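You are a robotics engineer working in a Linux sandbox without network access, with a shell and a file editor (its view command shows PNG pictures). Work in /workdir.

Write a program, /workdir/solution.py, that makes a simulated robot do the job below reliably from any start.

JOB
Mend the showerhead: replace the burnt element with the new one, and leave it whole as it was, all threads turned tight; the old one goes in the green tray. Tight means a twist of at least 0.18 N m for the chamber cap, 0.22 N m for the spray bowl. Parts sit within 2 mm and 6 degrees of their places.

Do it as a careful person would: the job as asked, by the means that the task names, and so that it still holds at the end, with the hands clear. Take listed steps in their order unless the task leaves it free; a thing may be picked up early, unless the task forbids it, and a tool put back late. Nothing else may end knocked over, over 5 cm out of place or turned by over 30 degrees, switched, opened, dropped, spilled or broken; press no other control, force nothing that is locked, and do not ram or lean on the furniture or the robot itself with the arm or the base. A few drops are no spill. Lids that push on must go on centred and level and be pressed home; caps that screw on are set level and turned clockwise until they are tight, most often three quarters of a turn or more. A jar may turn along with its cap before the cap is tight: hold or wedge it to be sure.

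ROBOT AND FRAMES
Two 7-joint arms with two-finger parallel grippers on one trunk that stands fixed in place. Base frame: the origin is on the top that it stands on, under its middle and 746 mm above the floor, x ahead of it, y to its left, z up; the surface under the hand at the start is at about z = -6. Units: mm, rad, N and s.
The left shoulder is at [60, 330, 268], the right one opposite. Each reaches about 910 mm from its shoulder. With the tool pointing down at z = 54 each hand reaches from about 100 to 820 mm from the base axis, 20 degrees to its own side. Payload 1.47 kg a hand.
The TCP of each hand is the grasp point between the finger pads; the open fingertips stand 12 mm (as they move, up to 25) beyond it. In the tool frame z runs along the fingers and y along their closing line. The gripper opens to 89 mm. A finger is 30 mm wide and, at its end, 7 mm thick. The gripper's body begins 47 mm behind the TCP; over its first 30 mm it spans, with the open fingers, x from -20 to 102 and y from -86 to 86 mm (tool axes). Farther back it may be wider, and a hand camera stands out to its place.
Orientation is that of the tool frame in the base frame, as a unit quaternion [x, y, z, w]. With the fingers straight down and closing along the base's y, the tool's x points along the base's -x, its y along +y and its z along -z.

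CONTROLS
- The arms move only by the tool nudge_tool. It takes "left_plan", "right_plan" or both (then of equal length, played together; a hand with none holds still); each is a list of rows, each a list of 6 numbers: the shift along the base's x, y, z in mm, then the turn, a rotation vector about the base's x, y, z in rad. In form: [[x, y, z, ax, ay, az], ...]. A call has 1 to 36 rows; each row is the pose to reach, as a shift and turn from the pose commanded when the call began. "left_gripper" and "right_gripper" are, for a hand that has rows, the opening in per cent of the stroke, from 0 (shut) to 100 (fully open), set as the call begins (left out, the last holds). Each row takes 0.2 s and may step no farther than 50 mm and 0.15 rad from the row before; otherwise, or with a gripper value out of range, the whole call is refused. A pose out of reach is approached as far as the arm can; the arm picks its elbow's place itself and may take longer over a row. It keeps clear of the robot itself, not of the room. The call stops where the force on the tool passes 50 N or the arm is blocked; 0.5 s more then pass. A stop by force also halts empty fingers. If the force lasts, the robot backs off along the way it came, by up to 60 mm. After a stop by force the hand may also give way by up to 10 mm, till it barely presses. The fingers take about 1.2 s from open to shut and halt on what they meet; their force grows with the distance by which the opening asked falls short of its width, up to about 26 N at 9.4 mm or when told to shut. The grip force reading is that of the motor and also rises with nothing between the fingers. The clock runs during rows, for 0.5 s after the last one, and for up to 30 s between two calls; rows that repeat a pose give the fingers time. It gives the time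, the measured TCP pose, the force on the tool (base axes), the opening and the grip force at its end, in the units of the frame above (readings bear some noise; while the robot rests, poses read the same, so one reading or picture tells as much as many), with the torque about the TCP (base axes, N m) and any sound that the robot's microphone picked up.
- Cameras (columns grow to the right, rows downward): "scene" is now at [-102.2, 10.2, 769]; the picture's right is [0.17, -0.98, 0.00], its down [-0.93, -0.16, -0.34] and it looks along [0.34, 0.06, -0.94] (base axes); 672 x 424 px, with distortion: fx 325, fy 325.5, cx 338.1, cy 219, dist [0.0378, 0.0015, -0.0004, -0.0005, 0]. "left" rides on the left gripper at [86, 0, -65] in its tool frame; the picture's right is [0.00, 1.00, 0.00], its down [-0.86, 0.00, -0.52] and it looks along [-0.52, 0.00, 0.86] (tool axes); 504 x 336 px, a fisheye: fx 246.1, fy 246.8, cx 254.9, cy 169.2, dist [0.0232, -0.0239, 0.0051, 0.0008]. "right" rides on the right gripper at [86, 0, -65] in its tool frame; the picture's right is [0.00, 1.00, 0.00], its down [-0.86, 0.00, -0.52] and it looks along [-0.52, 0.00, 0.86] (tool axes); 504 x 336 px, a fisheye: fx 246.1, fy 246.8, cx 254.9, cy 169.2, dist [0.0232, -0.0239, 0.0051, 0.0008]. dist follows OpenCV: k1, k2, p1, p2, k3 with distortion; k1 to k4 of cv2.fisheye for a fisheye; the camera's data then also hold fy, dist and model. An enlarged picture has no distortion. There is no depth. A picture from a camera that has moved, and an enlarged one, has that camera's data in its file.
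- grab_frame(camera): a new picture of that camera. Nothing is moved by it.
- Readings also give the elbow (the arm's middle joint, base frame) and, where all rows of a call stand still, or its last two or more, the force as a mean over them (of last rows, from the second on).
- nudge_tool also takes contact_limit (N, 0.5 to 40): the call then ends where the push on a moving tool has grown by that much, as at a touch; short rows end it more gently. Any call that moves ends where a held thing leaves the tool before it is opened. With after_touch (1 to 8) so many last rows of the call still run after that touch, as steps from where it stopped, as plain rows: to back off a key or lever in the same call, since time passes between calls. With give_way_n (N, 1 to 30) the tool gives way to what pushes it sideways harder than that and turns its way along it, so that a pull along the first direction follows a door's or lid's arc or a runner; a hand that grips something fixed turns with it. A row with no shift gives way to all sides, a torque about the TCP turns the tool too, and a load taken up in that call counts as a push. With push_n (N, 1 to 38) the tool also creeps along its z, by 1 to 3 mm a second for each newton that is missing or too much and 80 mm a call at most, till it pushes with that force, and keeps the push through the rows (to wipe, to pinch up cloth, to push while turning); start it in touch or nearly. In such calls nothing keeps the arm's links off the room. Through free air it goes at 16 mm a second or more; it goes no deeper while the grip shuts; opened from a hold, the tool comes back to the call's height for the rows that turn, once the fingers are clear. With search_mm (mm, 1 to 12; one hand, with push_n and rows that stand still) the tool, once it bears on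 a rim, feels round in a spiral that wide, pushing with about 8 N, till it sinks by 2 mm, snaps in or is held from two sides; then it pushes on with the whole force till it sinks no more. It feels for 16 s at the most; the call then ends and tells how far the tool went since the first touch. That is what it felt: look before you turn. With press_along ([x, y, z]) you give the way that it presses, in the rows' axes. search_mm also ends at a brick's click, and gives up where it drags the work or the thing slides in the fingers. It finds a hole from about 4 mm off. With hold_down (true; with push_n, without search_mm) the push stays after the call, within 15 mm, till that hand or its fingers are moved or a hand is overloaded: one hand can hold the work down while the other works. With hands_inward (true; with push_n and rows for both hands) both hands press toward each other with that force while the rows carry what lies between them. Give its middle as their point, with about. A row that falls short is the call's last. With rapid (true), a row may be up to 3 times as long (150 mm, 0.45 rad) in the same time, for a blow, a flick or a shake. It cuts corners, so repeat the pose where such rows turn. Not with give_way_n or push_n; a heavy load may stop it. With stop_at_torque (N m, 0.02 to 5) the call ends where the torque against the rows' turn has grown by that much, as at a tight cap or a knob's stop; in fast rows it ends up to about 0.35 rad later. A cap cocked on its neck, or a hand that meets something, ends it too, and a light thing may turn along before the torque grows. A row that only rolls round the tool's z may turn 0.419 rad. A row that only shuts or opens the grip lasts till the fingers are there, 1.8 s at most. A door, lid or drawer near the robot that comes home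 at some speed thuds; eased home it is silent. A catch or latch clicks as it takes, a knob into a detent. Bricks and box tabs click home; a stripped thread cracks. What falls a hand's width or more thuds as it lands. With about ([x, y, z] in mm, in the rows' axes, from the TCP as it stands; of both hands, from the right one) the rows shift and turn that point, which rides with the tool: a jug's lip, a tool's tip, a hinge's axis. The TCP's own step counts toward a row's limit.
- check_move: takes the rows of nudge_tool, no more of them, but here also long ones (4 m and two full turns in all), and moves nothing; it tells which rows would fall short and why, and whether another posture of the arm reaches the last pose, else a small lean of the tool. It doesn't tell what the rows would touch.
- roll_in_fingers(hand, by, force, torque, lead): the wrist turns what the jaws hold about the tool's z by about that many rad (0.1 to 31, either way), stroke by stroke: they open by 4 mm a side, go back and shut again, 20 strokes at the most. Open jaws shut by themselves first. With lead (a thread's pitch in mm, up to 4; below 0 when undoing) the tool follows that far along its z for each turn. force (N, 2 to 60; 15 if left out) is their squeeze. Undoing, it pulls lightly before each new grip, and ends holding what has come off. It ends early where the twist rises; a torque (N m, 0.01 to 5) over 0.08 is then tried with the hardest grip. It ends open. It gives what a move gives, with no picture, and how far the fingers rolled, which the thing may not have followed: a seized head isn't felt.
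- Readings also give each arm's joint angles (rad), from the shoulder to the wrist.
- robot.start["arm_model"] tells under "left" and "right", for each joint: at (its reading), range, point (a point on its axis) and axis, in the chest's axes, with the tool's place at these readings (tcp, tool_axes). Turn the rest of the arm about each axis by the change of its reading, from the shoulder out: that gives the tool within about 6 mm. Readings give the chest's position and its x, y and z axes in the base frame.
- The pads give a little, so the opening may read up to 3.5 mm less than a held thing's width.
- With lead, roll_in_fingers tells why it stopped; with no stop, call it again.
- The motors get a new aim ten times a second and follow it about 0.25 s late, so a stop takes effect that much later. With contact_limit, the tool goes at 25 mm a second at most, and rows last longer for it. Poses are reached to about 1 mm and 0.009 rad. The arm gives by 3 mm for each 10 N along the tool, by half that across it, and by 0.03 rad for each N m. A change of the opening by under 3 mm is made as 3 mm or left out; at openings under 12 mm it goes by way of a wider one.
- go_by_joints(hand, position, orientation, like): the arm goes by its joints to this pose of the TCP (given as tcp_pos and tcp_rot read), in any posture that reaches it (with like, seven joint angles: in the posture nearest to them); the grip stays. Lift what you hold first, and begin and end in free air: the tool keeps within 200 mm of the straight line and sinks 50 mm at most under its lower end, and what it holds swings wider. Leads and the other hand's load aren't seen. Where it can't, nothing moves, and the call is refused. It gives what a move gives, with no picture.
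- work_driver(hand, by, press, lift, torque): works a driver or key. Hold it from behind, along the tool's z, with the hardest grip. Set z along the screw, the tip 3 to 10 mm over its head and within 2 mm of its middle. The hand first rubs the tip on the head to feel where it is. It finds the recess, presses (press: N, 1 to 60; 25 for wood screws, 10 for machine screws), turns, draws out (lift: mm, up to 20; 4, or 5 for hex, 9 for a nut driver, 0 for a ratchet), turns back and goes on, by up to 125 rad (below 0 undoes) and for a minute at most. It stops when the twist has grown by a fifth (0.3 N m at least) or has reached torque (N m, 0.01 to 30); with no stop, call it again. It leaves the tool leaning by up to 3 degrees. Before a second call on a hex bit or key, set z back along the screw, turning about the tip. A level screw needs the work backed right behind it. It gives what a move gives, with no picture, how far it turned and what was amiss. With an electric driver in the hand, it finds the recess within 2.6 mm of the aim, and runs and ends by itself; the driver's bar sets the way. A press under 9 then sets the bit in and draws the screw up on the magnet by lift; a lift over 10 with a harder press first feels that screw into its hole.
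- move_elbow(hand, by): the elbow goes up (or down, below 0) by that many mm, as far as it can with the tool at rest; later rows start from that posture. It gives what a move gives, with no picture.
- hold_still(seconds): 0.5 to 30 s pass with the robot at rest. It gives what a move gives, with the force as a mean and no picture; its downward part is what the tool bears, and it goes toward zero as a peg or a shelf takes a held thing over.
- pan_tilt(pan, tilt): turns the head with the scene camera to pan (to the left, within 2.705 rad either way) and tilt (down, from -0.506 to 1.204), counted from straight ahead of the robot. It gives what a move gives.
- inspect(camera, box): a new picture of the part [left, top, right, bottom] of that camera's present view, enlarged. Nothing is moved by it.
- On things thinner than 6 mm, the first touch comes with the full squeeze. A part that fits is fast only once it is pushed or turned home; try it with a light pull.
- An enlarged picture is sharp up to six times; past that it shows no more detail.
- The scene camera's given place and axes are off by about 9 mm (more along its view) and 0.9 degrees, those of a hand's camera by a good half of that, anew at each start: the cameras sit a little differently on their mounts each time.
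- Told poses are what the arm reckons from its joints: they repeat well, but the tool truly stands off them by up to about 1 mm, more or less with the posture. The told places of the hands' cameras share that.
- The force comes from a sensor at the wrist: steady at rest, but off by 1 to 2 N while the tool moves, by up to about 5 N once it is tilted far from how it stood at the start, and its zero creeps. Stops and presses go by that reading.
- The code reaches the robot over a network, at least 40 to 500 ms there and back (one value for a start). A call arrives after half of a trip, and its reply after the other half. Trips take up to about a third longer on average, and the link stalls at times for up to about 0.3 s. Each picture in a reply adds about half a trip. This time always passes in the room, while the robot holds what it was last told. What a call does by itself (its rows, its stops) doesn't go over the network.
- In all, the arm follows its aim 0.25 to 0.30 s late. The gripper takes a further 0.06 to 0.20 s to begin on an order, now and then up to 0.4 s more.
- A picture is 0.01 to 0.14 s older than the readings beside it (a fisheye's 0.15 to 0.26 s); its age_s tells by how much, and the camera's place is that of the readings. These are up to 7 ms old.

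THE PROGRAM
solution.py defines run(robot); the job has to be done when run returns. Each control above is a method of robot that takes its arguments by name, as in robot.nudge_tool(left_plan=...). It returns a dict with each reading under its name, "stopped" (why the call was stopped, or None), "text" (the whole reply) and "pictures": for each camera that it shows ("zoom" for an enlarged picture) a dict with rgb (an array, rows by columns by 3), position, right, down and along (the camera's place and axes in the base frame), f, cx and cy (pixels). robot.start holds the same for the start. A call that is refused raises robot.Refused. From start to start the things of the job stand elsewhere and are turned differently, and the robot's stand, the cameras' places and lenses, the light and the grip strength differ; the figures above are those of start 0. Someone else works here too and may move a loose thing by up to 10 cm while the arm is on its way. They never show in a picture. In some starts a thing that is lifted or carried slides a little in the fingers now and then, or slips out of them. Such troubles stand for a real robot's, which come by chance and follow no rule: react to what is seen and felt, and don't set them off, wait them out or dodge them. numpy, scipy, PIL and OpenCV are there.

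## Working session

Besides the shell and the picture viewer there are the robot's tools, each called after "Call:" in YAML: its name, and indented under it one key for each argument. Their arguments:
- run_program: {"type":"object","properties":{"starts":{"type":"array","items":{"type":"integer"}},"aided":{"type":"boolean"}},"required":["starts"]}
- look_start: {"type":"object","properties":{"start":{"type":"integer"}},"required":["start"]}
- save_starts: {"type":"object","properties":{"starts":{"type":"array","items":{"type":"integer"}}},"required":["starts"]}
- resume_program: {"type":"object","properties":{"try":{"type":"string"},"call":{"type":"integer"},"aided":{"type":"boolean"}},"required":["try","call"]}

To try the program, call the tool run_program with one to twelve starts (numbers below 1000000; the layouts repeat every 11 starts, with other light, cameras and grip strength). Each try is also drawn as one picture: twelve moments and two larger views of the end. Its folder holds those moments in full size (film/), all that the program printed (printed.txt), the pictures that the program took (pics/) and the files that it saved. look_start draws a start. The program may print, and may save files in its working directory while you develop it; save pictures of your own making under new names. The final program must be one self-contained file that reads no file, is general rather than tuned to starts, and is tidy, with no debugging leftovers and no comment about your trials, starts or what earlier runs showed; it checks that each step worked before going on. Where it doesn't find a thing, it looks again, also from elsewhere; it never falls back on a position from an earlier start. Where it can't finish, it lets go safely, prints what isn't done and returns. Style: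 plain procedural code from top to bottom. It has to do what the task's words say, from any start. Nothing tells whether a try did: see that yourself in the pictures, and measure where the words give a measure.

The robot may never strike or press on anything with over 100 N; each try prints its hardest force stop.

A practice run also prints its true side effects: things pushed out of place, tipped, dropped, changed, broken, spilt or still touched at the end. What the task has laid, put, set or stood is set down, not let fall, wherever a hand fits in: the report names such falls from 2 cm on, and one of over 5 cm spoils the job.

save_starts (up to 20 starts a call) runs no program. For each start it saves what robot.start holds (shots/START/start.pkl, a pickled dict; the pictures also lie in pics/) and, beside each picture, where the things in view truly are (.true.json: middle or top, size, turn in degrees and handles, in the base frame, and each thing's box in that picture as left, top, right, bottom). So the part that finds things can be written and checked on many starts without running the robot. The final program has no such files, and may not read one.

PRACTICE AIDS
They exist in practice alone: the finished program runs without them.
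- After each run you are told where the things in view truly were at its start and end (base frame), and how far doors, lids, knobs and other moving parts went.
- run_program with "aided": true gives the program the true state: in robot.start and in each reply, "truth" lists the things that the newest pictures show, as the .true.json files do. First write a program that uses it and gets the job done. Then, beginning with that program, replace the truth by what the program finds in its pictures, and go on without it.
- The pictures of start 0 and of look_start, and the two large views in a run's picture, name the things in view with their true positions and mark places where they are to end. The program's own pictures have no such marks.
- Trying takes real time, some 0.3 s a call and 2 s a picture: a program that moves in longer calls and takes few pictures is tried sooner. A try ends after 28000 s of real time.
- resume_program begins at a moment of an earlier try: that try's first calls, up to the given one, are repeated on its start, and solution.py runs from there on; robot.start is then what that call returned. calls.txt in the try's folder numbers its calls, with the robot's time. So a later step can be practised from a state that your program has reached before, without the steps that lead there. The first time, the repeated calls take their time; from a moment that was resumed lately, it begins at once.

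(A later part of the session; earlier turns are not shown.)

View /workdir/runs/002_start1/pics/000_scene.png

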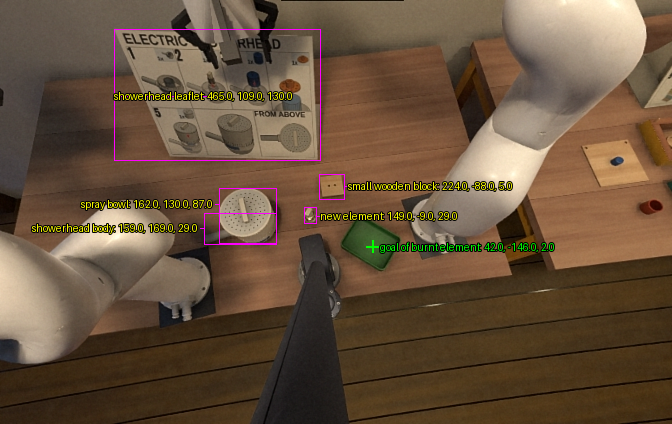

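```bash
cd /workdir && mkdir -p dev && cat > dev/sheet.py <<'E'
import sys, cv2, numpy as np
def sheet(paths, out, cols=3, scale=1.0):
    ims=[cv2.imread(p) for p in paths]
    h=max(i.shape[0] for i in ims); w=max(i.shape[1] for i in ims)
    rows=(len(ims)+cols-1)//cols
    S=np.zeros((rows*h,cols*w,3),np.uint8)
    for k,(i,p) in enumerate(zip(ims,paths)):
        i=i.copy()
        cv2.putText(i,'/'.join(p.split('/')[-3:])[-40:],(4,14),0,0.45,(0,255,255),1)
        S[k//cols*h:k//cols*h+i.shape[0],k%cols*w:k%cols*w+i.shape[1]]=i
    if scale!=1: S=cv2.resize(S,None,fx=scale,fy=scale,interpolation=cv2.INTER_AREA if scale<1 else cv2.INTER_CUBIC)
    cv2.imwrite(out,S)
if __name__=='__main__':
    sheet(sys.argv[4:],sys.argv[1],int(sys.argv[2]),float(sys.argv[3]))
E
python3 dev/sheet.py pics/a.png 3 1 $(for i in 0 1 2 3 4 5; do echo shots/$i/pics/000_scene.png; done)
python3 dev/sheet.py pics/b.png 3 1 $(for i in 6 7 8 9 10 11; do echo shots/$i/pics/000_scene.png; done)
python3 -c "
import pickle
d=pickle.load(open('shots/0/start.pkl','rb'))
for k,v in d.items():
    if k!='pictures': print(k,v)
print({k:{a:(b if a!='rgb' else b.shape) for a,b in v.items()} for k,v in d['pictures'].items()})
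for i in range(20):
    d=pickle.load(open(f'shots/{i}/start.pkl','rb'))
    s=d['pictures']['scene'];l=d['pictures']['left']
    print(i,d['left_tcp_pos'],d['right_tcp_pos'],d['head pan, tilt'],s['position'],s['f'],s['rgb'].shape,l['f'],l['rgb'].shape,l.get('model'), d['chest position'])
    print('   ',d['left_joint angles'],d['right_joint angles'])
"
```

```text
stopped None
text clock: 0.0
left_tcp_pos: [339.5, 195.0, 359.2]
left_tcp_rot: [0.0, 1.0, 0.0, 0.0]
left_force: [-0.3, 0.0, 0.2]
left_wrist_torque: [-0.01, -0.04, 0.0]
left_gripper_width: 88.7
left_grasp_force: 0.0
left_joint angles: [1.251, -0.689, -0.527, 2.161, -0.326, 1.6, -2.321]
left_elbow: [37.0, 482.0, 522.9]
right_tcp_pos: [387.5, -54.5, 337.8]
right_tcp_rot: [0.0, 1.0, 0.0, 0.0]
right_force: [0.0, 0.0, 0.0]
right_wrist_torque: [0.0, 0.0, 0.0]
right_gripper_width: 88.7
right_grasp_force: 0.0
right_joint angles: [0.63, -0.173, 0.063, 1.911, 0.01, 1.403, -2.452]
right_elbow: [59.0, -327.0, 566.0]
chest position: [-0.1, -0.1, 268.0]
chest axes: [[1.0, 0.0002, 0.0], [-0.0002, 1.0, 0.0], [0.0, 0.0, 1.0]]
head pan, tilt: [0.175, 1.222]
clock 0.0
left_tcp_pos [339.5, 195.0, 359.2]
left_tcp_rot [0.0, 1.0, 0.0, 0.0]
left_force [-0.3, 0.0, 0.2]
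left_wrist_torque [-0.01, -0.04, 0.0]
left_gripper_width 88.7
left_grasp_force 0.0
left_joint angles [1.251, -0.689, -0.527, 2.161, -0.326, 1.6, -2.321]
left_elbow [37.0, 482.0, 522.9]
right_tcp_pos [387.5, -54.5, 337.8]
right_tcp_rot [0.0, 1.0, 0.0, 0.0]
right_force [0.0, 0.0, 0.0]
right_wrist_torque [0.0, 0.0, 0.0]
right_gripper_width 88.7
right_grasp_force 0.0
right_joint angles [0.63, -0.173, 0.063, 1.911, 0.01, 1.403, -2.452]
right_elbow [59.0, -327.0, 566.0]
chest position [-0.1, -0.1, 268.0]
chest axes [[1.0, 0.0002, 0.0], [-0.0002, 1.0, 0.0], [0.0, 0.0, 1.0]]
head pan, tilt [0.175, 1.222]
arm_model {'left': {'at': [1.2507, -0.69028, -0.52657, 2.16089, -0.32585, 1.59994, -2.32181], 'range': [[-3.05433, 3.05433], [-2.02458, 2.05949], [-3.05433, 3.05433], [-0.05236, 3.15905], [-3.05433, 3.05433], [-1.65806, 3.10669], [-3.05433, 3.05433]], 'point': [[60.0, 330.0, 0.0], [60.0, 330.0, 0.0], [1.3, 507.1, 226.0], [37.4, 482.2, 254.9], [287.7, 250.4, 337.9], [287.7, 250.4, 337.9], [339.5, 194.9, 240.9]], 'axis': [[0.0, 0.0, -1.0], [0.9492, 0.3147, 0.0], [0.2004, -0.6043, -0.7711], [0.6986, 0.6399, -0.32], [-0.6822, 0.7306, -0.0282], [0.7309, 0.6825, 0.0], [0.0006, -0.0006, 1.0]], 'slides': [False, False, False, False, False, False, False], 'tcp': [339.5, 195.0, 91.1], 'tool_axes': [[-1.0, -0.0002, 0.0006], [-0.0002, 1.0, 0.0006], [-0.0006, 0.0006, -1.0]]}, 'right': {'at': [0.63024, -0.17261, 0.06231, 1.91148, 0.011, 1.40307, -2.45166], 'range': [[-3.05433, 3.05433], [-2.02458, 2.05949], [-3.05433, 3.05433], [-0.05236, 3.15905], [-3.05433, 3.05433], [-1.65806, 3.10669], [-3.05433, 3.05433]], 'point': [[60.0, -330.0, 0.0], [60.0, -330.0, 0.0], [19.4, -359.6, 288.7], [59.1, -326.6, 297.7], [329.1, -102.8, 316.7], [329.1, -102.8, 316.7], [387.6, -54.5, 219.6]], 'axis': [[0.0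, 0.0, 1.0], [-0.5893, 0.8079, 0.0], [-0.1387, -0.1012, 0.9852], [-0.6378, 0.7702, -0.0107], [0.7604, 0.6274, -0.1676], [-0.6364, 0.7714, 0.0001], [-0.0006, -0.0004, -1.0]], 'slides': [False, False, False, False, False, False, False], 'tcp': [387.6, -54.5, 69.8], 'tool_axes': [[-1.0, 0.0001, 0.0006], [0.0001, 1.0, -0.0004], [-0.0006, -0.0004, -1.0]]}}
{'scene': {'position': array([-102.2,   10.2,  769. ]), 'right': array([ 0.1735, -0.9848,  0.    ]), 'down': array([-0.9252, -0.163 , -0.3426]), 'along': array([ 0.3374,  0.0595, -0.9395]), 'f': 325.0, 'cx': 338.1, 'cy': 219.0, 'fy': 325.5, 'dist': array([ 0.0378,  0.0015, -0.0004, -0.0005,  0.    ]), 'model': 'radial', 'age_s': 0.032, 'rgb': (424, 672, 3)}, 'right': {'position': array([301.1, -54.7, 401.9]), 'right': array([4.e-04, 1.e+00, 2.e-04]), 'down': array([ 8.559e-01, -4.000e-04,  5.172e-01]), 'along': array([ 0.5172,  0.    , -0.8559]), 'f': 246.1, 'cx': 254.9, 'cy': 169.2, 'fy': 246.8, 'dist': array([ 0.0232, -0.0239,  0.0051,  0.0008]), 'model': 'fisheye', 'age_s': 0.212, 'rgb': (336, 504, 3)}, 'left': {'position': array([253.3, 194.2, 423.4]), 'right': array([-1.0e-04,  1.0e+00,  1.3e-03]), 'down': array([ 8.557e-01, -7.000e-04,  5.174e-01]), 'along': array([ 0.5174,  0.0011, -0.8557]), 'f': 246.1, 'cx': 254.9, 'cy': 169.2, 'fy': 246.8, 'dist': array([ 0.0232, -0.0239,  0.0051,  0.0008]), 'model': 'fisheye', 'age_s': 0.187, 'rgb': (336, 504, 3)}}
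0 [339.5, 195.0, 359.2] [387.5, -54.5, 337.8] [0.175, 1.222] [-102.2   10.2  769. ] 325.0 (424, 672, 3) 246.1 (336, 504, 3) fisheye [-0.1, -0.1, 268.0]
    [1.251, -0.689, -0.527, 2.161, -0.326, 1.6, -2.321] [0.63, -0.173, 0.063, 1.911, 0.01, 1.403, -2.452]
1 [330.1, 450.5, 368.6] [389.3, 43.3, 317.3] [-0.248, 1.251] [-105.7  -13.7  767.2] 290.9 (424, 672, 3) 246.1 (336, 504, 3) fisheye [0.0, 0.2, 268.0]
    [-0.661, -0.616, 0.161, 2.178, 0.093, 1.573, 2.613] [0.745, 0.063, 0.106, 1.71, -0.007, 1.368, -2.288]
2 [431.0, 315.6, 264.3] [557.1, -79.3, 259.4] [-0.195, 1.157] [-97.  -12.5 772.9] 333.0 (424, 672, 3) 246.1 (336, 504, 3) fisheye [-0.1, 0.1, 267.9]
    [1.51, -0.997, -1.021, 2.22, -0.801, 1.593, -2.379] [-0.065, 0.332, 0.635, 1.595, -0.202, 1.281, -2.539]
3 [410.8, 492.1, 281.4] [390.6, 29.1, 308.9] [-0.202, 1.251] [-105.1  -11.2  767.3] 330.8 (424, 672, 3) 246.1 (336, 504, 3) fisheye [-0.1, 0.0, 267.8]
    [-0.822, -0.33, 0.34, 2.199, 0.113, 1.255, 2.608] [0.709, 0.03, 0.12, 1.775, -0.003, 1.339, -2.313]
4 [356.8, 532.1, 348.3] [387.0, 61.7, 313.2] [0.251, 1.121] [-94.9  16.8 775.3] 309.0 (424, 672, 3) 246.1 (336, 504, 3) fisheye [0.2, 0.1, 268.0]
    [-0.81, -0.408, 0.166, 2.089, 0.066, 1.456, 2.477] [0.806, 0.106, 0.073, 1.67, -0.009, 1.365, -2.258]
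5 [384.7, 398.0, 311.5] [493.9, 25.1, 320.4] [0.007, 1.25] [-1.039e+02  4.000e-01  7.673e+02] 269.3 (424, 672, 3) 246.1 (336, 504, 3) fisheye [-0.0, 0.0, 268.0]
    [-0.831, -0.583, 0.473, 2.265, 0.257, 1.41, 2.672] [0.497, 0.3, 0.236, 1.403, -0.07, 1.445, -2.41]
6 [416.1, 422.7, 353.7] [462.9, -15.6, 271.2] [0.199, 1.143] [-96.   13.  773.8] 325.4 (424, 672, 3) 246.1 (336, 504, 3) fisheye [-0.0, 0.0, 268.1]
    [-0.937, -0.447, 0.525, 2.044, 0.222, 1.491, 2.669] [0.353, 0.12, 0.33, 1.78, -0.04, 1.248, -2.447]
7 [423.0, 499.8, 292.0] [390.0, -33.5, 334.2] [0.316, 1.196] [-102.1   18.9  770.6] 262.1 (424, 672, 3) 246.1 (336, 504, 3) fisheye [-0.1, 0.1, 267.9]
    [-0.784, -0.276, 0.307, 2.129, 0.086, 1.278, 2.628] [0.637, -0.122, 0.089, 1.869, 0.01, 1.393, -2.421]
8 [372.8, 388.1, 346.7] [549.9, -330.0, 216.2] [0.271, 1.251] [-106.    15.1  767.3] 254.0 (424, 672, 3) 246.1 (336, 504, 3) fisheye [0.2, 0.1, 268.0]
    [-0.723, -0.595, 0.384, 2.19, 0.209, 1.515, 2.728] [1.829, -0.703, -1.534, 1.937, -0.73, 1.316, -2.613]
9 [386.7, -61.4, 341.7] [549.5, -330.6, 341.4] [-0.698, 1.138] [-107.3  -44.3  767.5] 333.6 (424, 672, 3) 246.1 (336, 504, 3) fisheye [-0.1, -0.1, 268.0]
    [0.724, 0.112, 0.162, 1.583, -0.017, 1.447, -2.253] [1.827, -0.51, -1.471, 1.646, -0.508, 1.553, -2.761]
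10 [527.9, 65.1, 349.8] [404.9, -407.7, 261.6] [0.019, 1.164] [-96.5   1.2 772.4] 277.4 (424, 672, 3) 246.1 (336, 504, 3) fisheye [0.1, -0.2, 267.9]
    [0.099, 0.243, 0.497, 1.419, -0.115, 1.508, -2.55] [-1.037, -0.555, 0.675, 2.335, 0.353, 1.274, 2.595]
11 [384.6, 257.4, 334.0] [384.0, -77.5, 313.9] [0.099, 1.03] [-86.1   7.4 781.8] 258.3 (424, 672, 3) 246.1 (336, 504, 3) fisheye [-0.1, -0.1, 267.9]
    [0.785, -0.557, -0.419, 2.197, -0.218, 1.464, -2.695] [0.724, -0.232, -0.056, 2.039, -0.012, 1.335, -2.468]
12 [318.8, 428.3, 364.7] [384.7, 76.4, 309.9] [-0.206, 1.251] [-105.2  -11.3  767.3] 302.3 (424, 672, 3) 246.1 (336, 504, 3) fisheye [0.0, 0.1, 268.0]
    [-0.747, -0.698, 0.243, 2.225, 0.155, 1.602, 2.587] [0.81, 0.14, 0.094, 1.639, -0.014, 1.361, -2.238]
13 [374.4, 272.0, 306.7] [390.2, -28.3, 319.4] [-0.14, 1.203] [-100.3   -8.3  770.1] 308.1 (424, 672, 3) 246.1 (336, 504, 3) fisheye [0.2, 0.2, 268.1]
    [1.154, -0.771, -0.682, 2.29, -0.457, 1.504, -2.484] [0.723, -0.11, 0.017, 1.901, 0.002, 1.351, -2.403]
14 [335.3, 452.8, 344.9] [462.9, -10.1, 298.5] [-0.11, 1.253] [-104.4   -6.2  767.2] 316.3 (424, 672, 3) 246.1 (336, 504, 3) fisheye [-0.1, 0.1, 267.9]
    [-0.787, -0.627, 0.255, 2.241, 0.148, 1.511, 2.555] [0.571, 0.122, 0.108, 1.691, -0.014, 1.33, -2.459]
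15 [400.4, 499.4, 296.0] [462.5, 1.1, 288.2] [0.258, 1.173] [-99.2  16.1 771.9] 342.2 (424, 672, 3) 246.1 (336, 504, 3) fisheye [0.0, 0.0, 268.0]
    [-1.094, -0.396, 0.532, 2.176, 0.202, 1.316, 2.494] [0.485, 0.148, 0.222, 1.691, -0.035, 1.306, -2.429]
16 [347.0, 538.8, 365.0] [462.6, 14.2, 357.5] [-0.044, 1.251] [-104.    -2.4  767.3] 300.4 (424, 672, 3) 246.1 (336, 504, 3) fisheye [0.0, -0.0, 268.1]
    [-0.951, -0.426, 0.248, 2.047, 0.099, 1.508, 2.409] [0.571, 0.195, 0.161, 1.433, -0.031, 1.517, -2.412]
17 [457.7, 410.0, 328.8] [461.5, -30.9, 326.4] [-0.077, 1.148] [-95.2  -4.9 773.6] 345.1 (424, 672, 3) 246.1 (336, 504, 3) fisheye [0.1, 0.1, 267.9]
    [-0.632, -0.271, 0.375, 2.012, 0.099, 1.384, 2.852] [0.492, 0.075, 0.155, 1.67, -0.012, 1.396, -2.492]
18 [407.7, 344.7, 262.8] [391.0, 21.0, 364.6] [0.045, 1.21] [-100.4    2.6  769.7] 260.0 (424, 672, 3) 246.1 (336, 504, 3) fisheye [0.1, 0.0, 267.9]
    [1.401, -1.079, -0.967, 2.285, -0.813, 1.642, -2.414] [0.744, 0.023, 0.072, 1.623, -0.002, 1.496, -2.327]
19 [424.5, 446.9, 348.9] [390.1, 38.1, 299.7] [0.286, 1.243] [-105.5   16.   767.8] 336.7 (424, 672, 3) 246.1 (336, 504, 3) fisheye [-0.1, -0.1, 268.1]
    [-0.932, -0.377, 0.503, 2.016, 0.18, 1.461, 2.662] [0.77, 0.051, 0.072, 1.777, -0.003, 1.316, -2.299]
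```

View /workdir/pics/a.png

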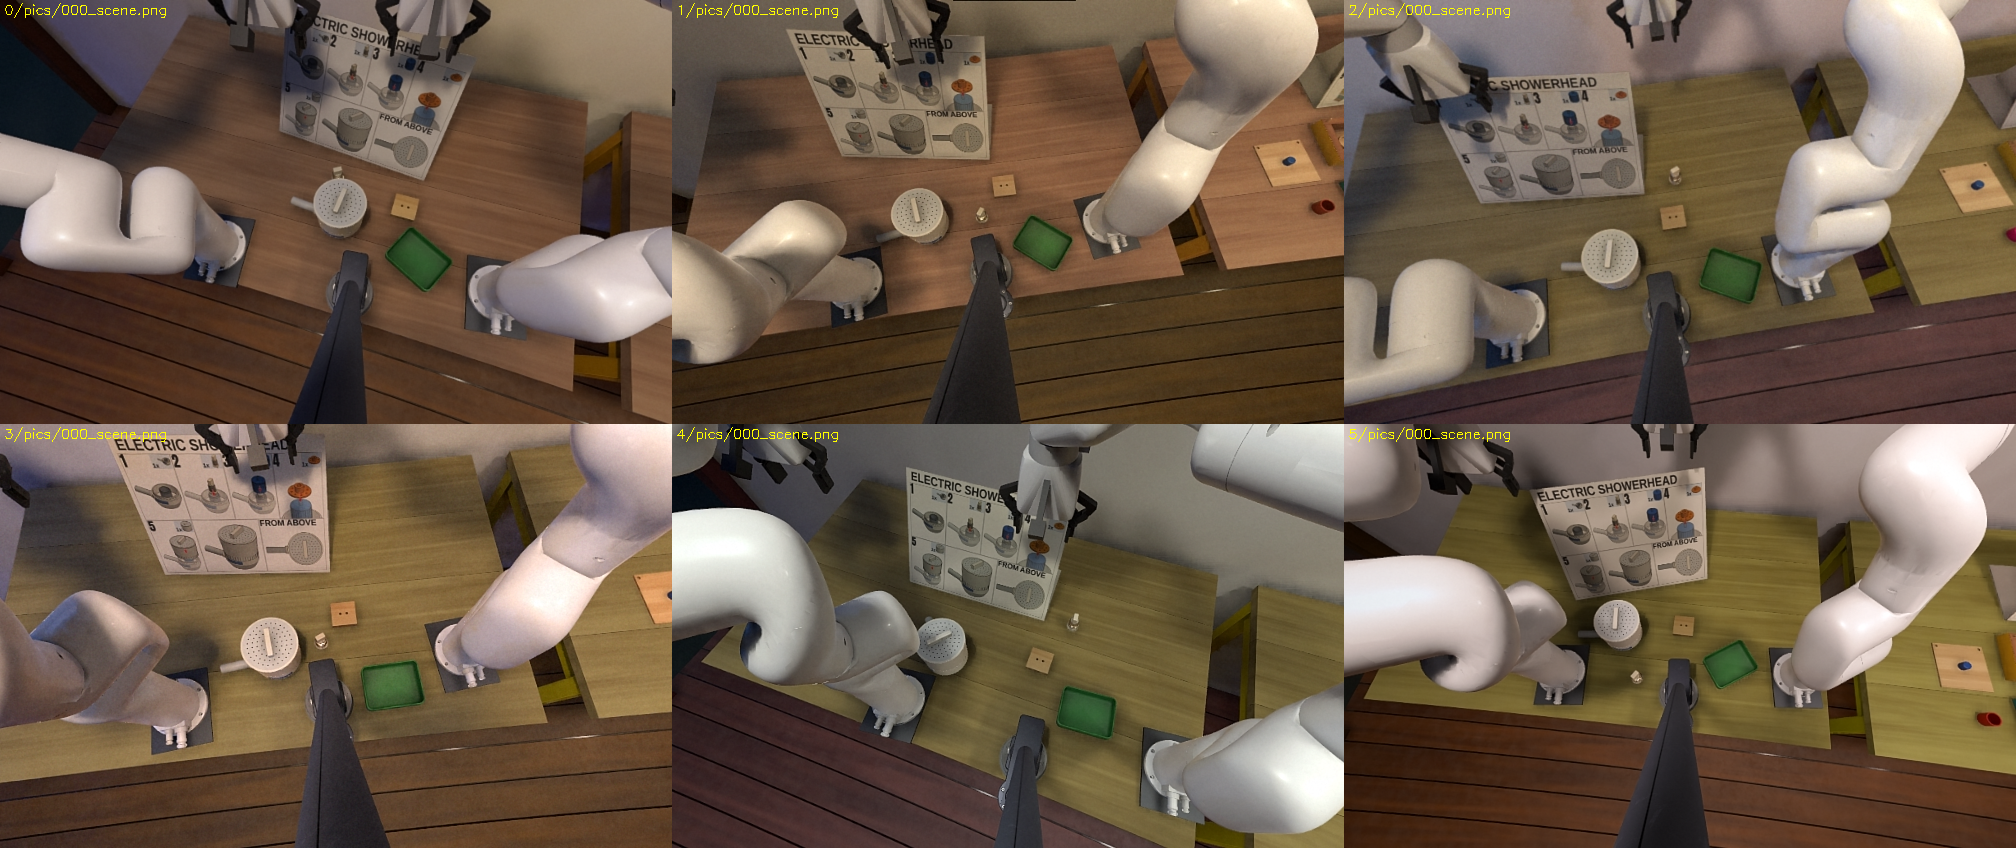

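View /workdir/pics/b.png

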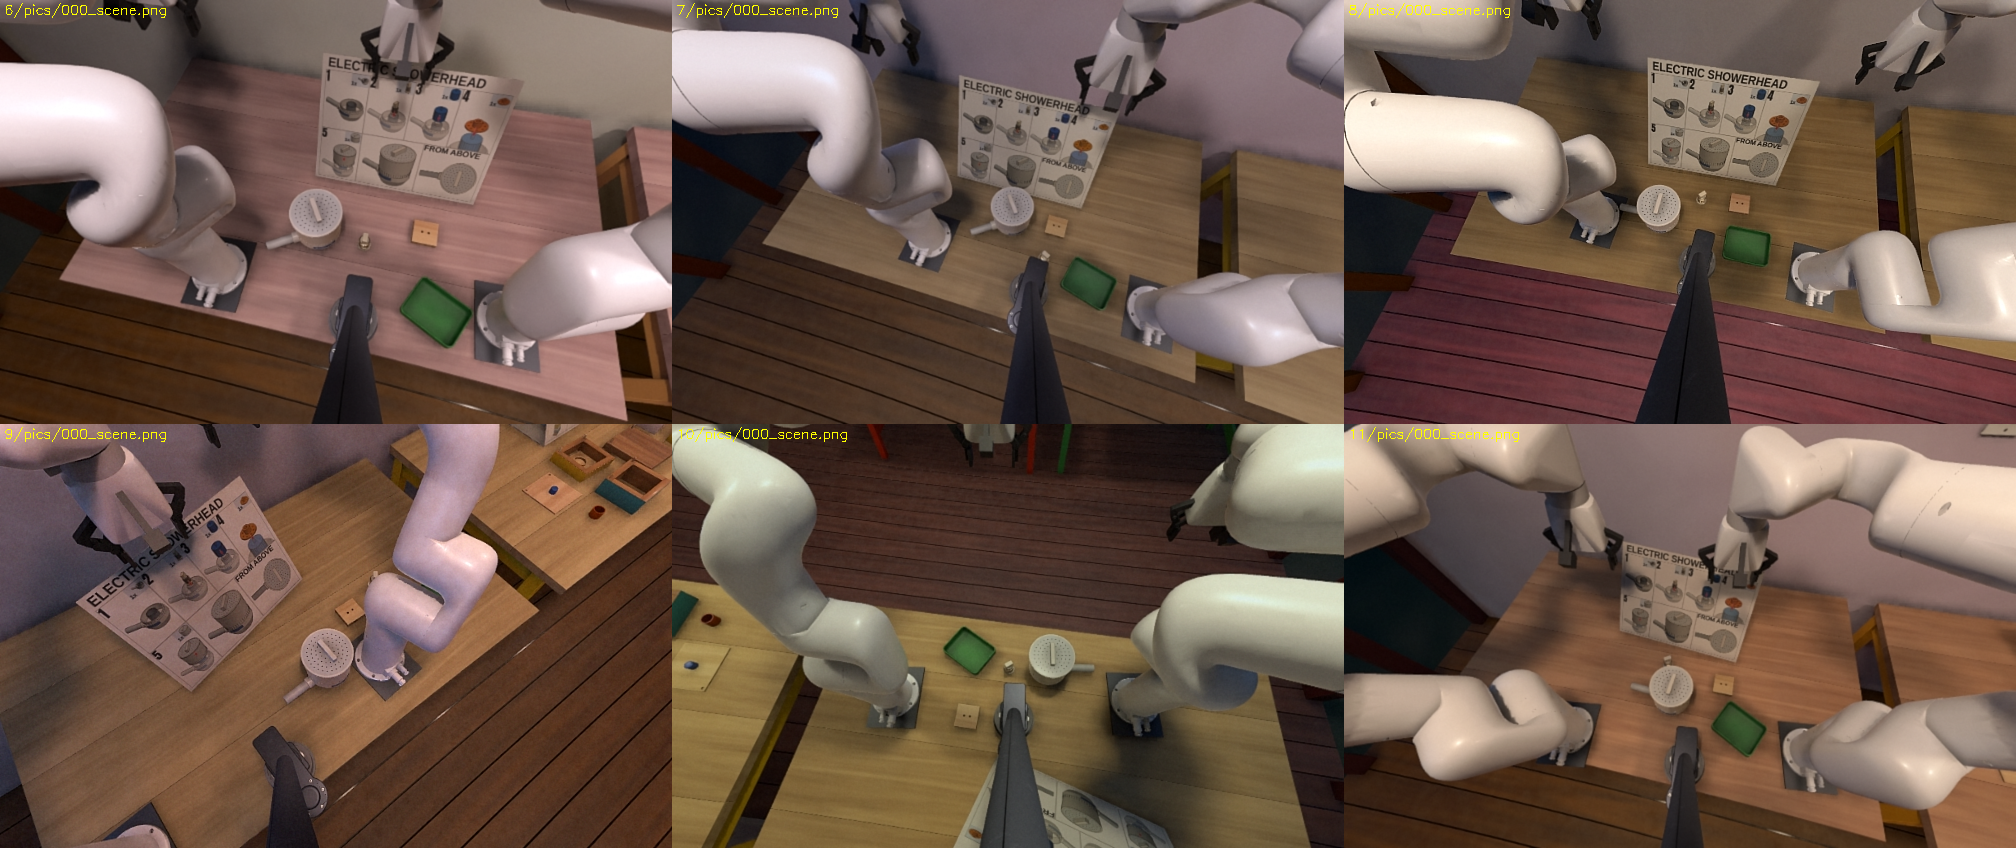

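```bash
cd /workdir && cat > solution.py <<'E'
def run(robot):
    for t in robot.start.get('truth',[]): print(t)
    for box in ([300,50,480,190],[305,70,395,135],[385,75,475,140],[300,120,390,185],[270,175,345,240],[345,185,370,210],[380,188,412,220],[370,220,435,275]):
        r=robot.inspect(camera='scene',box=box)
        print(r['text'])
        print({a:(b if a!='rgb' else b.shape) for a,b in r['pictures']['zoom'].items()})
        print(r.get('truth'))
    print([a for a in dir(robot)])
E
```

```text
(no output)
```

Call:
run_program:
  starts: [8]
  aided: true

```text
start 8: the program ran to its end; ended at 2 s after 8 calls; force stops 0; side effects: none; picture: runs/003_start8/film.png
truly, at the start (base frame, mm): showerhead body middle [104.0, 179.0, 31.0], turned -88.0 degrees; new element middle [193.0, 37.0, 31.0], turned 49.0 degrees; spray bowl middle [106.0, 140.0, 89.0], turned -88.0 degrees; green tray top [85.0, -127.0, 4.0], turned -86.0 degrees; showerhead leaflet middle [385.0, 37.0, 132.0], turned -85.0 degrees
truly, at the end (base frame, mm): showerhead body middle [104.0, 179.0, 31.0], turned -88.0 degrees; new element middle [193.0, 37.0, 31.0], turned 49.0 degrees; spray bowl middle [106.0, 140.0, 89.0], turned -88.0 degrees; green tray top [85.0, -127.0, 4.0], turned -86.0 degrees; showerhead leaflet middle [385.0, 37.0, 132.0], turned -85.0 degrees
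, 132.0], 'size': [420.0, 193.0, 265.0], 'yaw': -85.0, 'tilt': 0, 'foot_top_z': [0.0, 265.0]}]
13.25 times; it has an f, cx and cy of its own
{'position': array([-106. ,   15.1,  767.3]), 'right': array([ 0.268 , -0.9634,  0.    ]), 'down': array([-0.9146, -0.2545, -0.3142]), 'along': array([ 0.3027,  0.0842, -0.9494]), 'f': 3365.8, 'cx': -429.5, 'cy': 409.4, 'age_s': 0.047, 'rgb': (422, 672, 3)}
[{'name': 'showerhead body', 'centre': [104.0, 179.0, 31.0], 'size': [185.0, 108.0, 62.0], 'yaw': -88.0, 'tilt': 0, 'foot_top_z': [0.0, 62.0]}, {'name': 'new element', 'centre': [193.0, 37.0, 31.0], 'size': [32.0, 32.0, 62.0], 'yaw': 49.0, 'tilt': 0, 'foot_top_z': [0.0, 62.0]}, {'name': 'spray bowl', 'centre': [106.0, 140.0, 89.0], 'size': [118.0, 118.0, 89.0], 'yaw': -88.0, 'tilt': 0, 'foot_top_z': [45.0, 134.0]}, {'name': 'green tray', 'top': [85.0, -127.0, 4.0], 'size': [120.0, 90.0], 'yaw': -86.0}, {'name': 'showerhead leaflet', 'centre': [385.0, 37.0, 132.0], 'size': [420.0, 193.0, 265.0], 'yaw': -85.0, 'tilt': 0, 'foot_top_z': [0.0, 265.0]}]
7.70 times; it has an f, cx and cy of its own
{'position': array([-106. ,   15.1,  767.3]), 'right': array([ 0.268 , -0.9634,  0.    ]), 'down': array([-0.9146, -0.2545, -0.3142]), 'along': array([ 0.3027,  0.0842, -0.9494]), 'f': 1955.9, 'cx': -157.9, 'cy': -7.5, 'age_s': 0.041, 'rgb': (422, 672, 3)}
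[{'name': 'showerhead body', 'centre': [104.0, 179.0, 31.0], 'size': [185.0, 108.0, 62.0], 'yaw': -88.0, 'tilt': 0, 'foot_top_z': [0.0, 62.0]}, {'name': 'new element', 'centre': [193.0, 37.0, 31.0], 'size': [32.0, 32.0, 62.0], 'yaw': 49.0, 'tilt': 0, 'foot_top_z': [0.0, 62.0]}, {'name': 'spray bowl', 'centre': [106.0, 140.0, 89.0], 'size': [118.0, 118.0, 89.0], 'yaw': -88.0, 'tilt': 0, 'foot_top_z': [45.0, 134.0]}, {'name': 'green tray', 'top': [85.0, -127.0, 4.0], 'size': [120.0, 90.0], 'yaw': -86.0}, {'name': 'showerhead leaflet', 'centre': [385.0, 37.0, 132.0], 'size': [420.0, 193.0, 265.0], 'yaw': -85.0, 'tilt': 0, 'foot_top_z': [0.0, 265.0]}]
['Refused', '__class__', '__copy__', '__deepcopy__', '__delattr__', '__dict__', '__dir__', '__doc__', '__eq__', '__firstlineno__', '__format__', '__ge__', '__getattr__', '__getattribute__', '__getstate__', '__gt__', '__hash__', '__init__', '__init_subclass__', '__le__', '__lt__', '__module__', '__ne__', '__new__', '__reduce__', '__reduce_ex__', '__repr__', '__setattr__', '__sizeof__', '__static_attributes__', '__str__', '__subclasshook__', '__weakref__', '_answer', '_n', 'start']
```

```bash
cd /workdir && ls runs/003_start8 runs/003_start8/pics; cat runs/003_start8/calls.txt; python3 dev/sheet.py pics/a.png 2 1 runs/003_start8/pics/00[1-4]*zoom.png;  python3 dev/sheet.py pics/b.png 2 1 runs/003_start8/pics/00[5-8]*zoom.png
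```

```text
runs/003_start8:
calls.txt
film
film.png
pics
printed.txt
solution.py

runs/003_start8/pics:
000_left.json
000_left.png
000_right.json
000_right.png
000_scene.json
000_scene.png
001_zoom.json
001_zoom.png
002_zoom.json
002_zoom.png
003_zoom.json
003_zoom.png
004_zoom.json
004_zoom.png
005_zoom.json
005_zoom.png
006_zoom.json
006_zoom.png
007_zoom.json
007_zoom.png
008_zoom.json
008_zoom.png
1 0.1 s inspect
2 0.3 s inspect
3 0.6 s inspect
4 0.9 s inspect
5 1.1 s inspect
6 1.4 s inspect
7 1.6 s inspect
8 1.9 s inspect
```

View /workdir/pics/a.png

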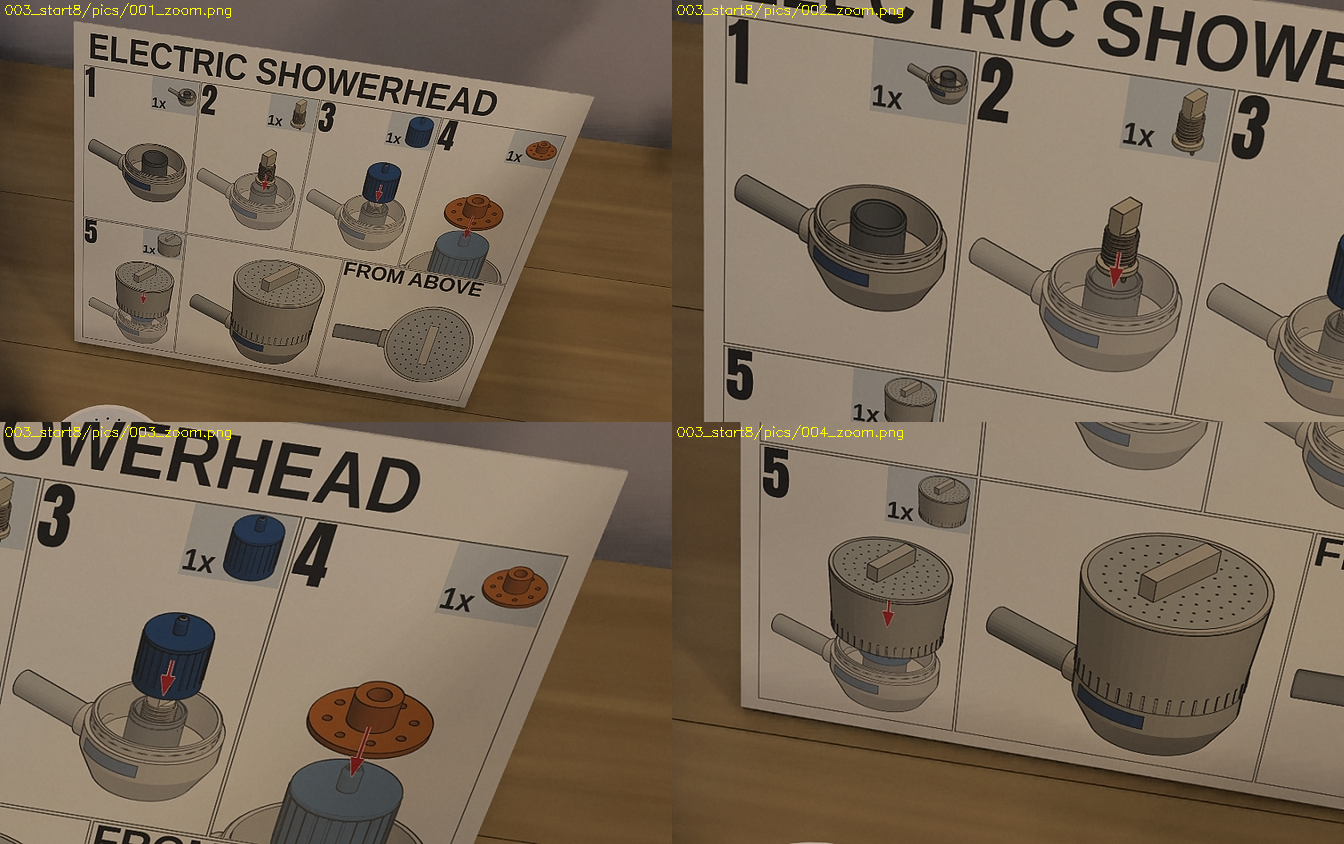

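View /workdir/pics/b.png

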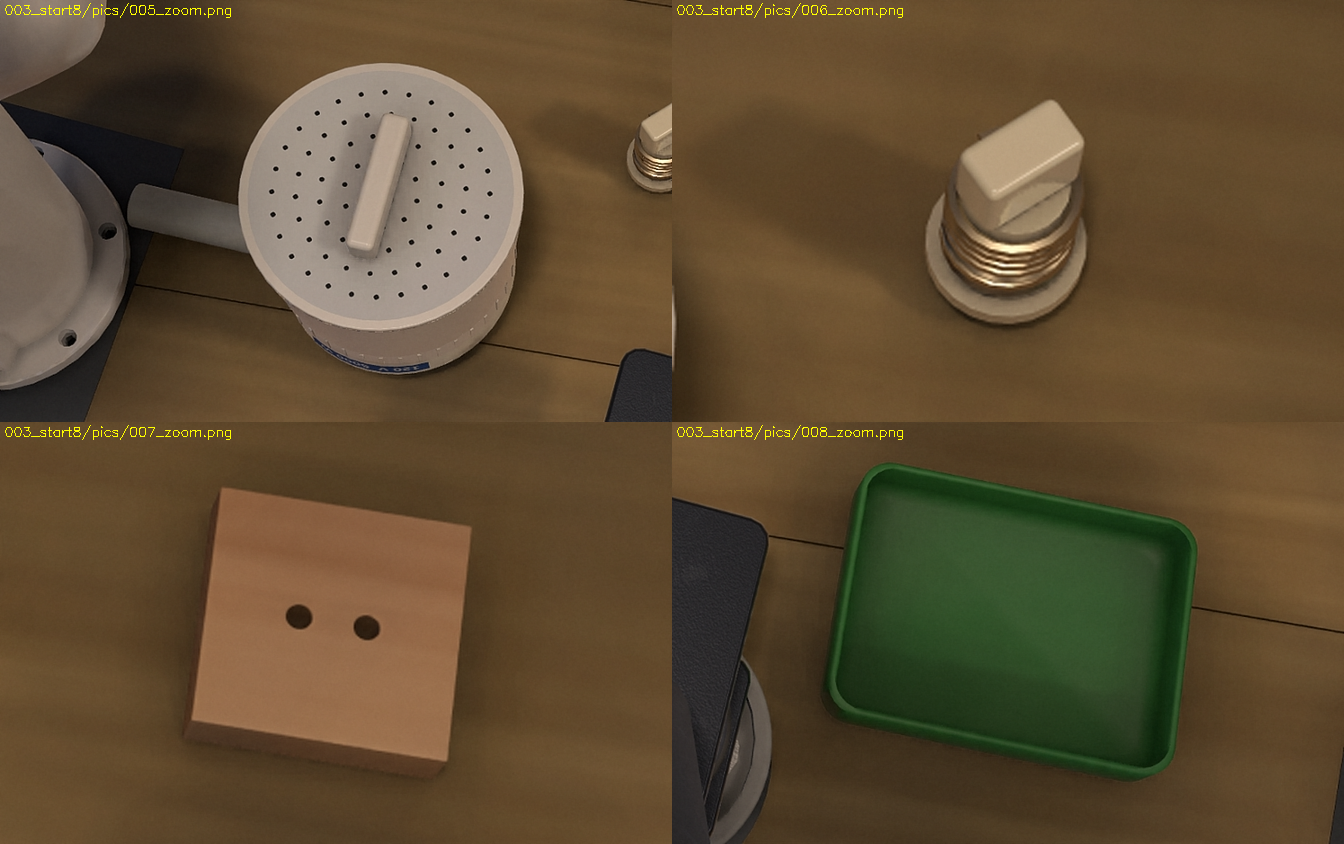

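```bash
cd /workdir && cat > dev/lib0.py <<'E'
import numpy as np, cv2, pickle
from scipy.spatial.transform import Rotation as Rot
np.set_printoptions(precision=3, suppress=True, linewidth=200)
S = {}
def note(r):
    for k, v in r.items():
        if k not in ('pictures',): S[k] = v
    return r
def pose(h):
    return np.array(S[h+'_tcp_pos'], float), Rot.from_quat(S[h+'_tcp_rot']).as_matrix()
def down(az, tilt=0.0):
    """tool down, camera side (tool x) towards azimuth az; tilt leans the wrist towards camera side"""
    x = np.array([np.cos(az), np.sin(az), 0]); z = np.array([0, 0, -1.]); y = np.cross(z, x)
    R = np.c_[x, y, z]
    return R @ Rot.from_rotvec([0, -tilt, 0]).as_matrix()
def show(h, r, tag=''):
    p, R = pose(h)
    print(f"{tag} t={r['clock']} {h} p={p} az={np.degrees(np.arctan2(R[1,0],R[0,0])):.1f} z={R[:,2]} F={r[h+'_force']} T={r[h+'_wrist_torque']} w={r[h+'_gripper_width']} g={r[h+'_grasp_force']} q={r[h+'_joint angles']} stop={r['stopped']}")
    ex = [l for l in r['text'].split('\n') if not l.startswith(('left_', 'right_', 'clock', 'chest', 'head'))]
    if ex: print('      ', ex)
def rows_to(h, p, R, step=30, turn=0.12):
    p0, R0 = pose(h)
    d = np.asarray(p, float) - p0; w = Rot.from_matrix(R @ R0.T).as_rotvec()
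    n = max(1, int(np.ceil(max(np.linalg.norm(d)/step, np.linalg.norm(w)/turn))))
    return [list(np.r_[d, w]*(i+1)/n) for i in range(n)]
def nudge(robot, h, rows, grip=None, tag='', **kw):
    kw[h+'_plan'] = [[float(x) for x in r] for r in rows]
    if grip is not None: kw[h+'_gripper'] = float(np.clip(grip/89*100, 0, 100))
    r = note(robot.nudge_tool(**kw)); show(h, r, tag)
    return r
def move(robot, h, p, R=None, grip=None, step=30, turn=0.12, tag='move', **kw):
    if R is None: R = pose(h)[1]
    while True:
        rows = rows_to(h, p, R, step, turn)
        r = nudge(robot, h, rows[:36], grip, tag, **kw)
        if len(rows) <= 36 or r['stopped']: return r
def truth(r=None, robot=None):
    if robot is not None: r = robot.grab_frame(camera='scene')
    return {t['name']: t for t in r.get('truth', [])}
def ptruth(r, skip=('leaflet','tray','block')):
    for t in r.get('truth', []):
        if not any(s in t['name'] for s in skip): print('   T', {k: v for k, v in t.items() if k != 'box'})
def proj(c, P):
    d = np.atleast_2d(P) - c['position']
    x, y, z = d @ c['right'], d @ c['down'], d @ c['along']
    if c.get('model') == 'fisheye':
        r = np.hypot(x, y); th = np.arctan2(r, z); k = c['dist']
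        s = th*(1+k[0]*th**2+k[1]*th**4+k[2]*th**6+k[3]*th**8)/np.maximum(r, 1e-9)
        u, v = x*s, y*s
    else:
        u, v = x/z, y/z
        if 'dist' in c:
            k = c['dist']; r2 = u*u+v*v; s = 1+k[0]*r2+k[1]*r2**2+k[4]*r2**3
            u, v = u*s+2*k[2]*u*v+k[3]*(r2+2*u*u), v*s+k[2]*(r2+2*v*v)+2*k[3]*u*v
    return np.c_[c['cx']+c['f']*u, c['cy']+c.get('fy', c['f'])*v]
def handcam(robot, h):
    c = dict(robot.start['pictures'][h]) if h in robot.start.get('pictures',{}) else dict(f=246.1,fy=246.8,cx=254.9,cy=169.2,dist=[0.0232,-0.0239,0.0051,0.0008],model='fisheye')
    p, R = pose(h)
    c.update(position=p+R@[86.3, 0, -64.2], right=R@[0, 1, 0], down=R@[-.8559, 0, -.5172], along=R@[-.5172, 0, .8559])
    return c
def zoom(robot, h, P, rad):
    c = handcam(robot, h)
    uv = proj(c, P)[0]; s = c['f']*rad/np.linalg.norm(np.array(P)-c['position'])
    box = [max(0,uv[0]-1.5*s), max(0,uv[1]-s), min(504,uv[0]+1.5*s), min(336,uv[1]+s)]
    r = robot.inspect(camera=h, box=[int(round(b)) for b in box])
    print('zoom', [int(round(b)) for b in box], r['text'], r['pictures']['zoom']['rgb'].shape)
    return r
E
cat > dev/e1.py <<'E'
def run(robot):
    note(robot.start); T = truth(robot.start)
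    b = T['spray bowl']; c = np.array(b['centre']); top = b['foot_top_z'][1]; yaw = np.radians(b['yaw'])
    h='right'
    az = yaw - np.pi/2
    r=move(robot, h, [c[0], c[1], top+120], down(az))
    print(r['pictures'].keys())
    r=move(robot, h, [c[0], c[1], top+60], down(az))
    zoom(robot,h,[c[0],c[1],top-15],65)
    e=np.array(T['new element']['centre'])
    r=move(robot, h, [e[0]-20, e[1]-150, 200], down(-np.pi/2,0.3))
    r=move(robot, h, [e[0]-0, e[1]-70, 60], down(-np.pi/2,0.9))
    zoom(robot,h,e,40)
    r=move(robot, h, [e[0]-20, e[1]-150, 200], down(-np.pi/2,0.3))
    r=move(robot, h, [c[0], c[1], top+60], down(az),grip=40)
    r=move(robot, h, [c[0], c[1], top-20], down(az),contact_limit=3)
    nudge(robot,h,[[0,0,5,0,0,0]])
    r=nudge(robot,h,[[0]*6],grip=0); ptruth(r)
    for i in range(4):
        r=nudge(robot,h,[[0,0,0,0,0,0.02*(k+1)] for k in range(3)]); ptruth(r)
    print(robot.check_move(right_plan=[[0,0,0,0,0,3.0],[0,0,0,0,0,-3.0]])['text'])
    print(robot.check_move(left_plan=[[-140,-40,0,0,0,0],[-140,-40,-320,0,0,0]]))
E
cat dev/lib0.py dev/e1.py > solution.py
```

```text
(no output)
```

Call:
run_program:
  starts: [0]
  aided: true

```text
start 0: the program ran to its end; ended at 26 s after 17 calls; force stops 0; side effects: shower bowl is still touched; picture: runs/004_start0/film.png
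truly, at the start (base frame, mm): showerhead body middle [184.0, 90.0, 25.0], turned -102.0 degrees; new element middle [287.0, 79.0, 25.0], turned -155.0 degrees; spray bowl middle [176.0, 53.0, 84.0], turned -102.0 degrees; green tray top [107.0, -146.0, -2.0], turned -124.0 degrees; showerhead leaflet middle [458.0, 41.0, 127.0], turned -102.0 degrees; small wooden block middle [236.0, -103.0, 1.0], turned -97.0 degrees; tray middle [107.0, -146.0, 8.0], turned -124.0 degrees
truly, at the end (base frame, mm): showerhead body middle [174.0, 92.0, 25.0], turned -88.0 degrees; new element middle [287.0, 79.0, 25.0], turned -155.0 degrees; spray bowl middle [176.0, 53.0, 84.0], turned -88.0 degrees; green tray top [107.0, -146.0, -2.0], turned -124.0 degrees; small wooden block middle [236.0, -103.0, 1.0], turned -97.0 degrees; tray middle [107.0, -146.0, 8.0], turned -124.0 degrees; showerhead leaflet middle [458.0, 41.0, 127.0], turned -102.0 degrees
top_z': [-6.0, 56.0]}
   T {'name': 'new element', 'centre': [287.0, 79.0, 25.0], 'size': [32.0, 32.0, 62.0], 'yaw': -155.0, 'tilt': 0, 'foot_top_z': [-6.0, 56.0]}
   T {'name': 'spray bowl', 'centre': [176.0, 53.0, 84.0], 'size': [118.0, 118.0, 89.0], 'yaw': -91.0, 'tilt': 0, 'foot_top_z': [39.0, 128.0]}
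 t=25.9 right p=[175.4  53.  141.1] az=-178.2 z=[-0.006  0.006 -1.   ] F=[-0.8, -0.4, -0.3] T=[-0.01, -0.02, 0.01] w=11.9 g=25.9 q=[2.806, -0.871, -1.375, 2.36, -0.927, 1.203, -1.197] stop=None
       ["right joints allow a turn about the tool's z of: [4.887, -2.094]"]
   T {'name': 'showerhead body', 'centre': [174.0, 92.0, 25.0], 'size': [185.0, 108.0, 62.0], 'yaw': -88.0, 'tilt': 0, 'foot_top_z': [-6.0, 56.0]}
   T {'name': 'new element', 'centre': [287.0, 79.0, 25.0], 'size': [32.0, 32.0, 62.0], 'yaw': -155.0, 'tilt': 0, 'foot_top_z': [-6.0, 56.0]}
   T {'name': 'spray bowl', 'centre': [176.0, 53.0, 84.0], 'size': [118.0, 118.0, 89.0], 'yaw': -88.0, 'tilt': 0, 'foot_top_z': [39.0, 128.0]}
right hand would fall short: row 1, 2 (row 1: joint 1, 7 at its end (1 is at the shoulder); short by 1.0 mm and 0.89 rad; another posture of the arm reaches the last pose)
{'stopped': None, 'text': 'left hand would fall short: row 1, 2 (row 1: the arm would meet the other arm; short by 12.0 mm and 0.0 rad; another posture of the arm reaches the last pose)', 'left hand would fall short': 'row 1, 2 (row 1: the arm would meet the other arm; short by 12.0 mm and 0.0 rad; another posture of the arm reaches the last pose)', 'truth': [{'name': 'showerhead body', 'centre': [174.0, 92.0, 25.0], 'size': [185.0, 108.0, 62.0], 'yaw': -88.0, 'tilt': 0, 'foot_top_z': [-6.0, 56.0]}, {'name': 'new element', 'centre': [287.0, 79.0, 25.0], 'size': [32.0, 32.0, 62.0], 'yaw': -155.0, 'tilt': 0, 'foot_top_z': [-6.0, 56.0]}, {'name': 'spray bowl', 'centre': [176.0, 53.0, 84.0], 'size': [118.0, 118.0, 89.0], 'yaw': -88.0, 'tilt': 0, 'foot_top_z': [39.0, 128.0]}, {'name': 'green tray', 'top': [107.0, -146.0, -2.0], 'size': [120.0, 90.0], 'yaw': -124.0}, {'name': 'small wooden block', 'centre': [236.0, -103.0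, 1.0], 'size': [60.0, 60.0, 14.0], 'yaw': -97.0, 'tilt': 0, 'foot_top_z': [-6.0, 8.0]}, {'name': 'tray', 'centre': [107.0, -146.0, 8.0], 'size': [130.0, 100.0, 28.0], 'yaw': -124.0, 'tilt': 0, 'foot_top_z': [-6.0, 22.0]}, {'name': 'showerhead leaflet', 'centre': [458.0, 41.0, 127.0], 'size': [420.0, 193.0, 265.0], 'yaw': -102.0, 'tilt': 0, 'foot_top_z': [-6.0, 260.0]}], 'pictures': {}}
```

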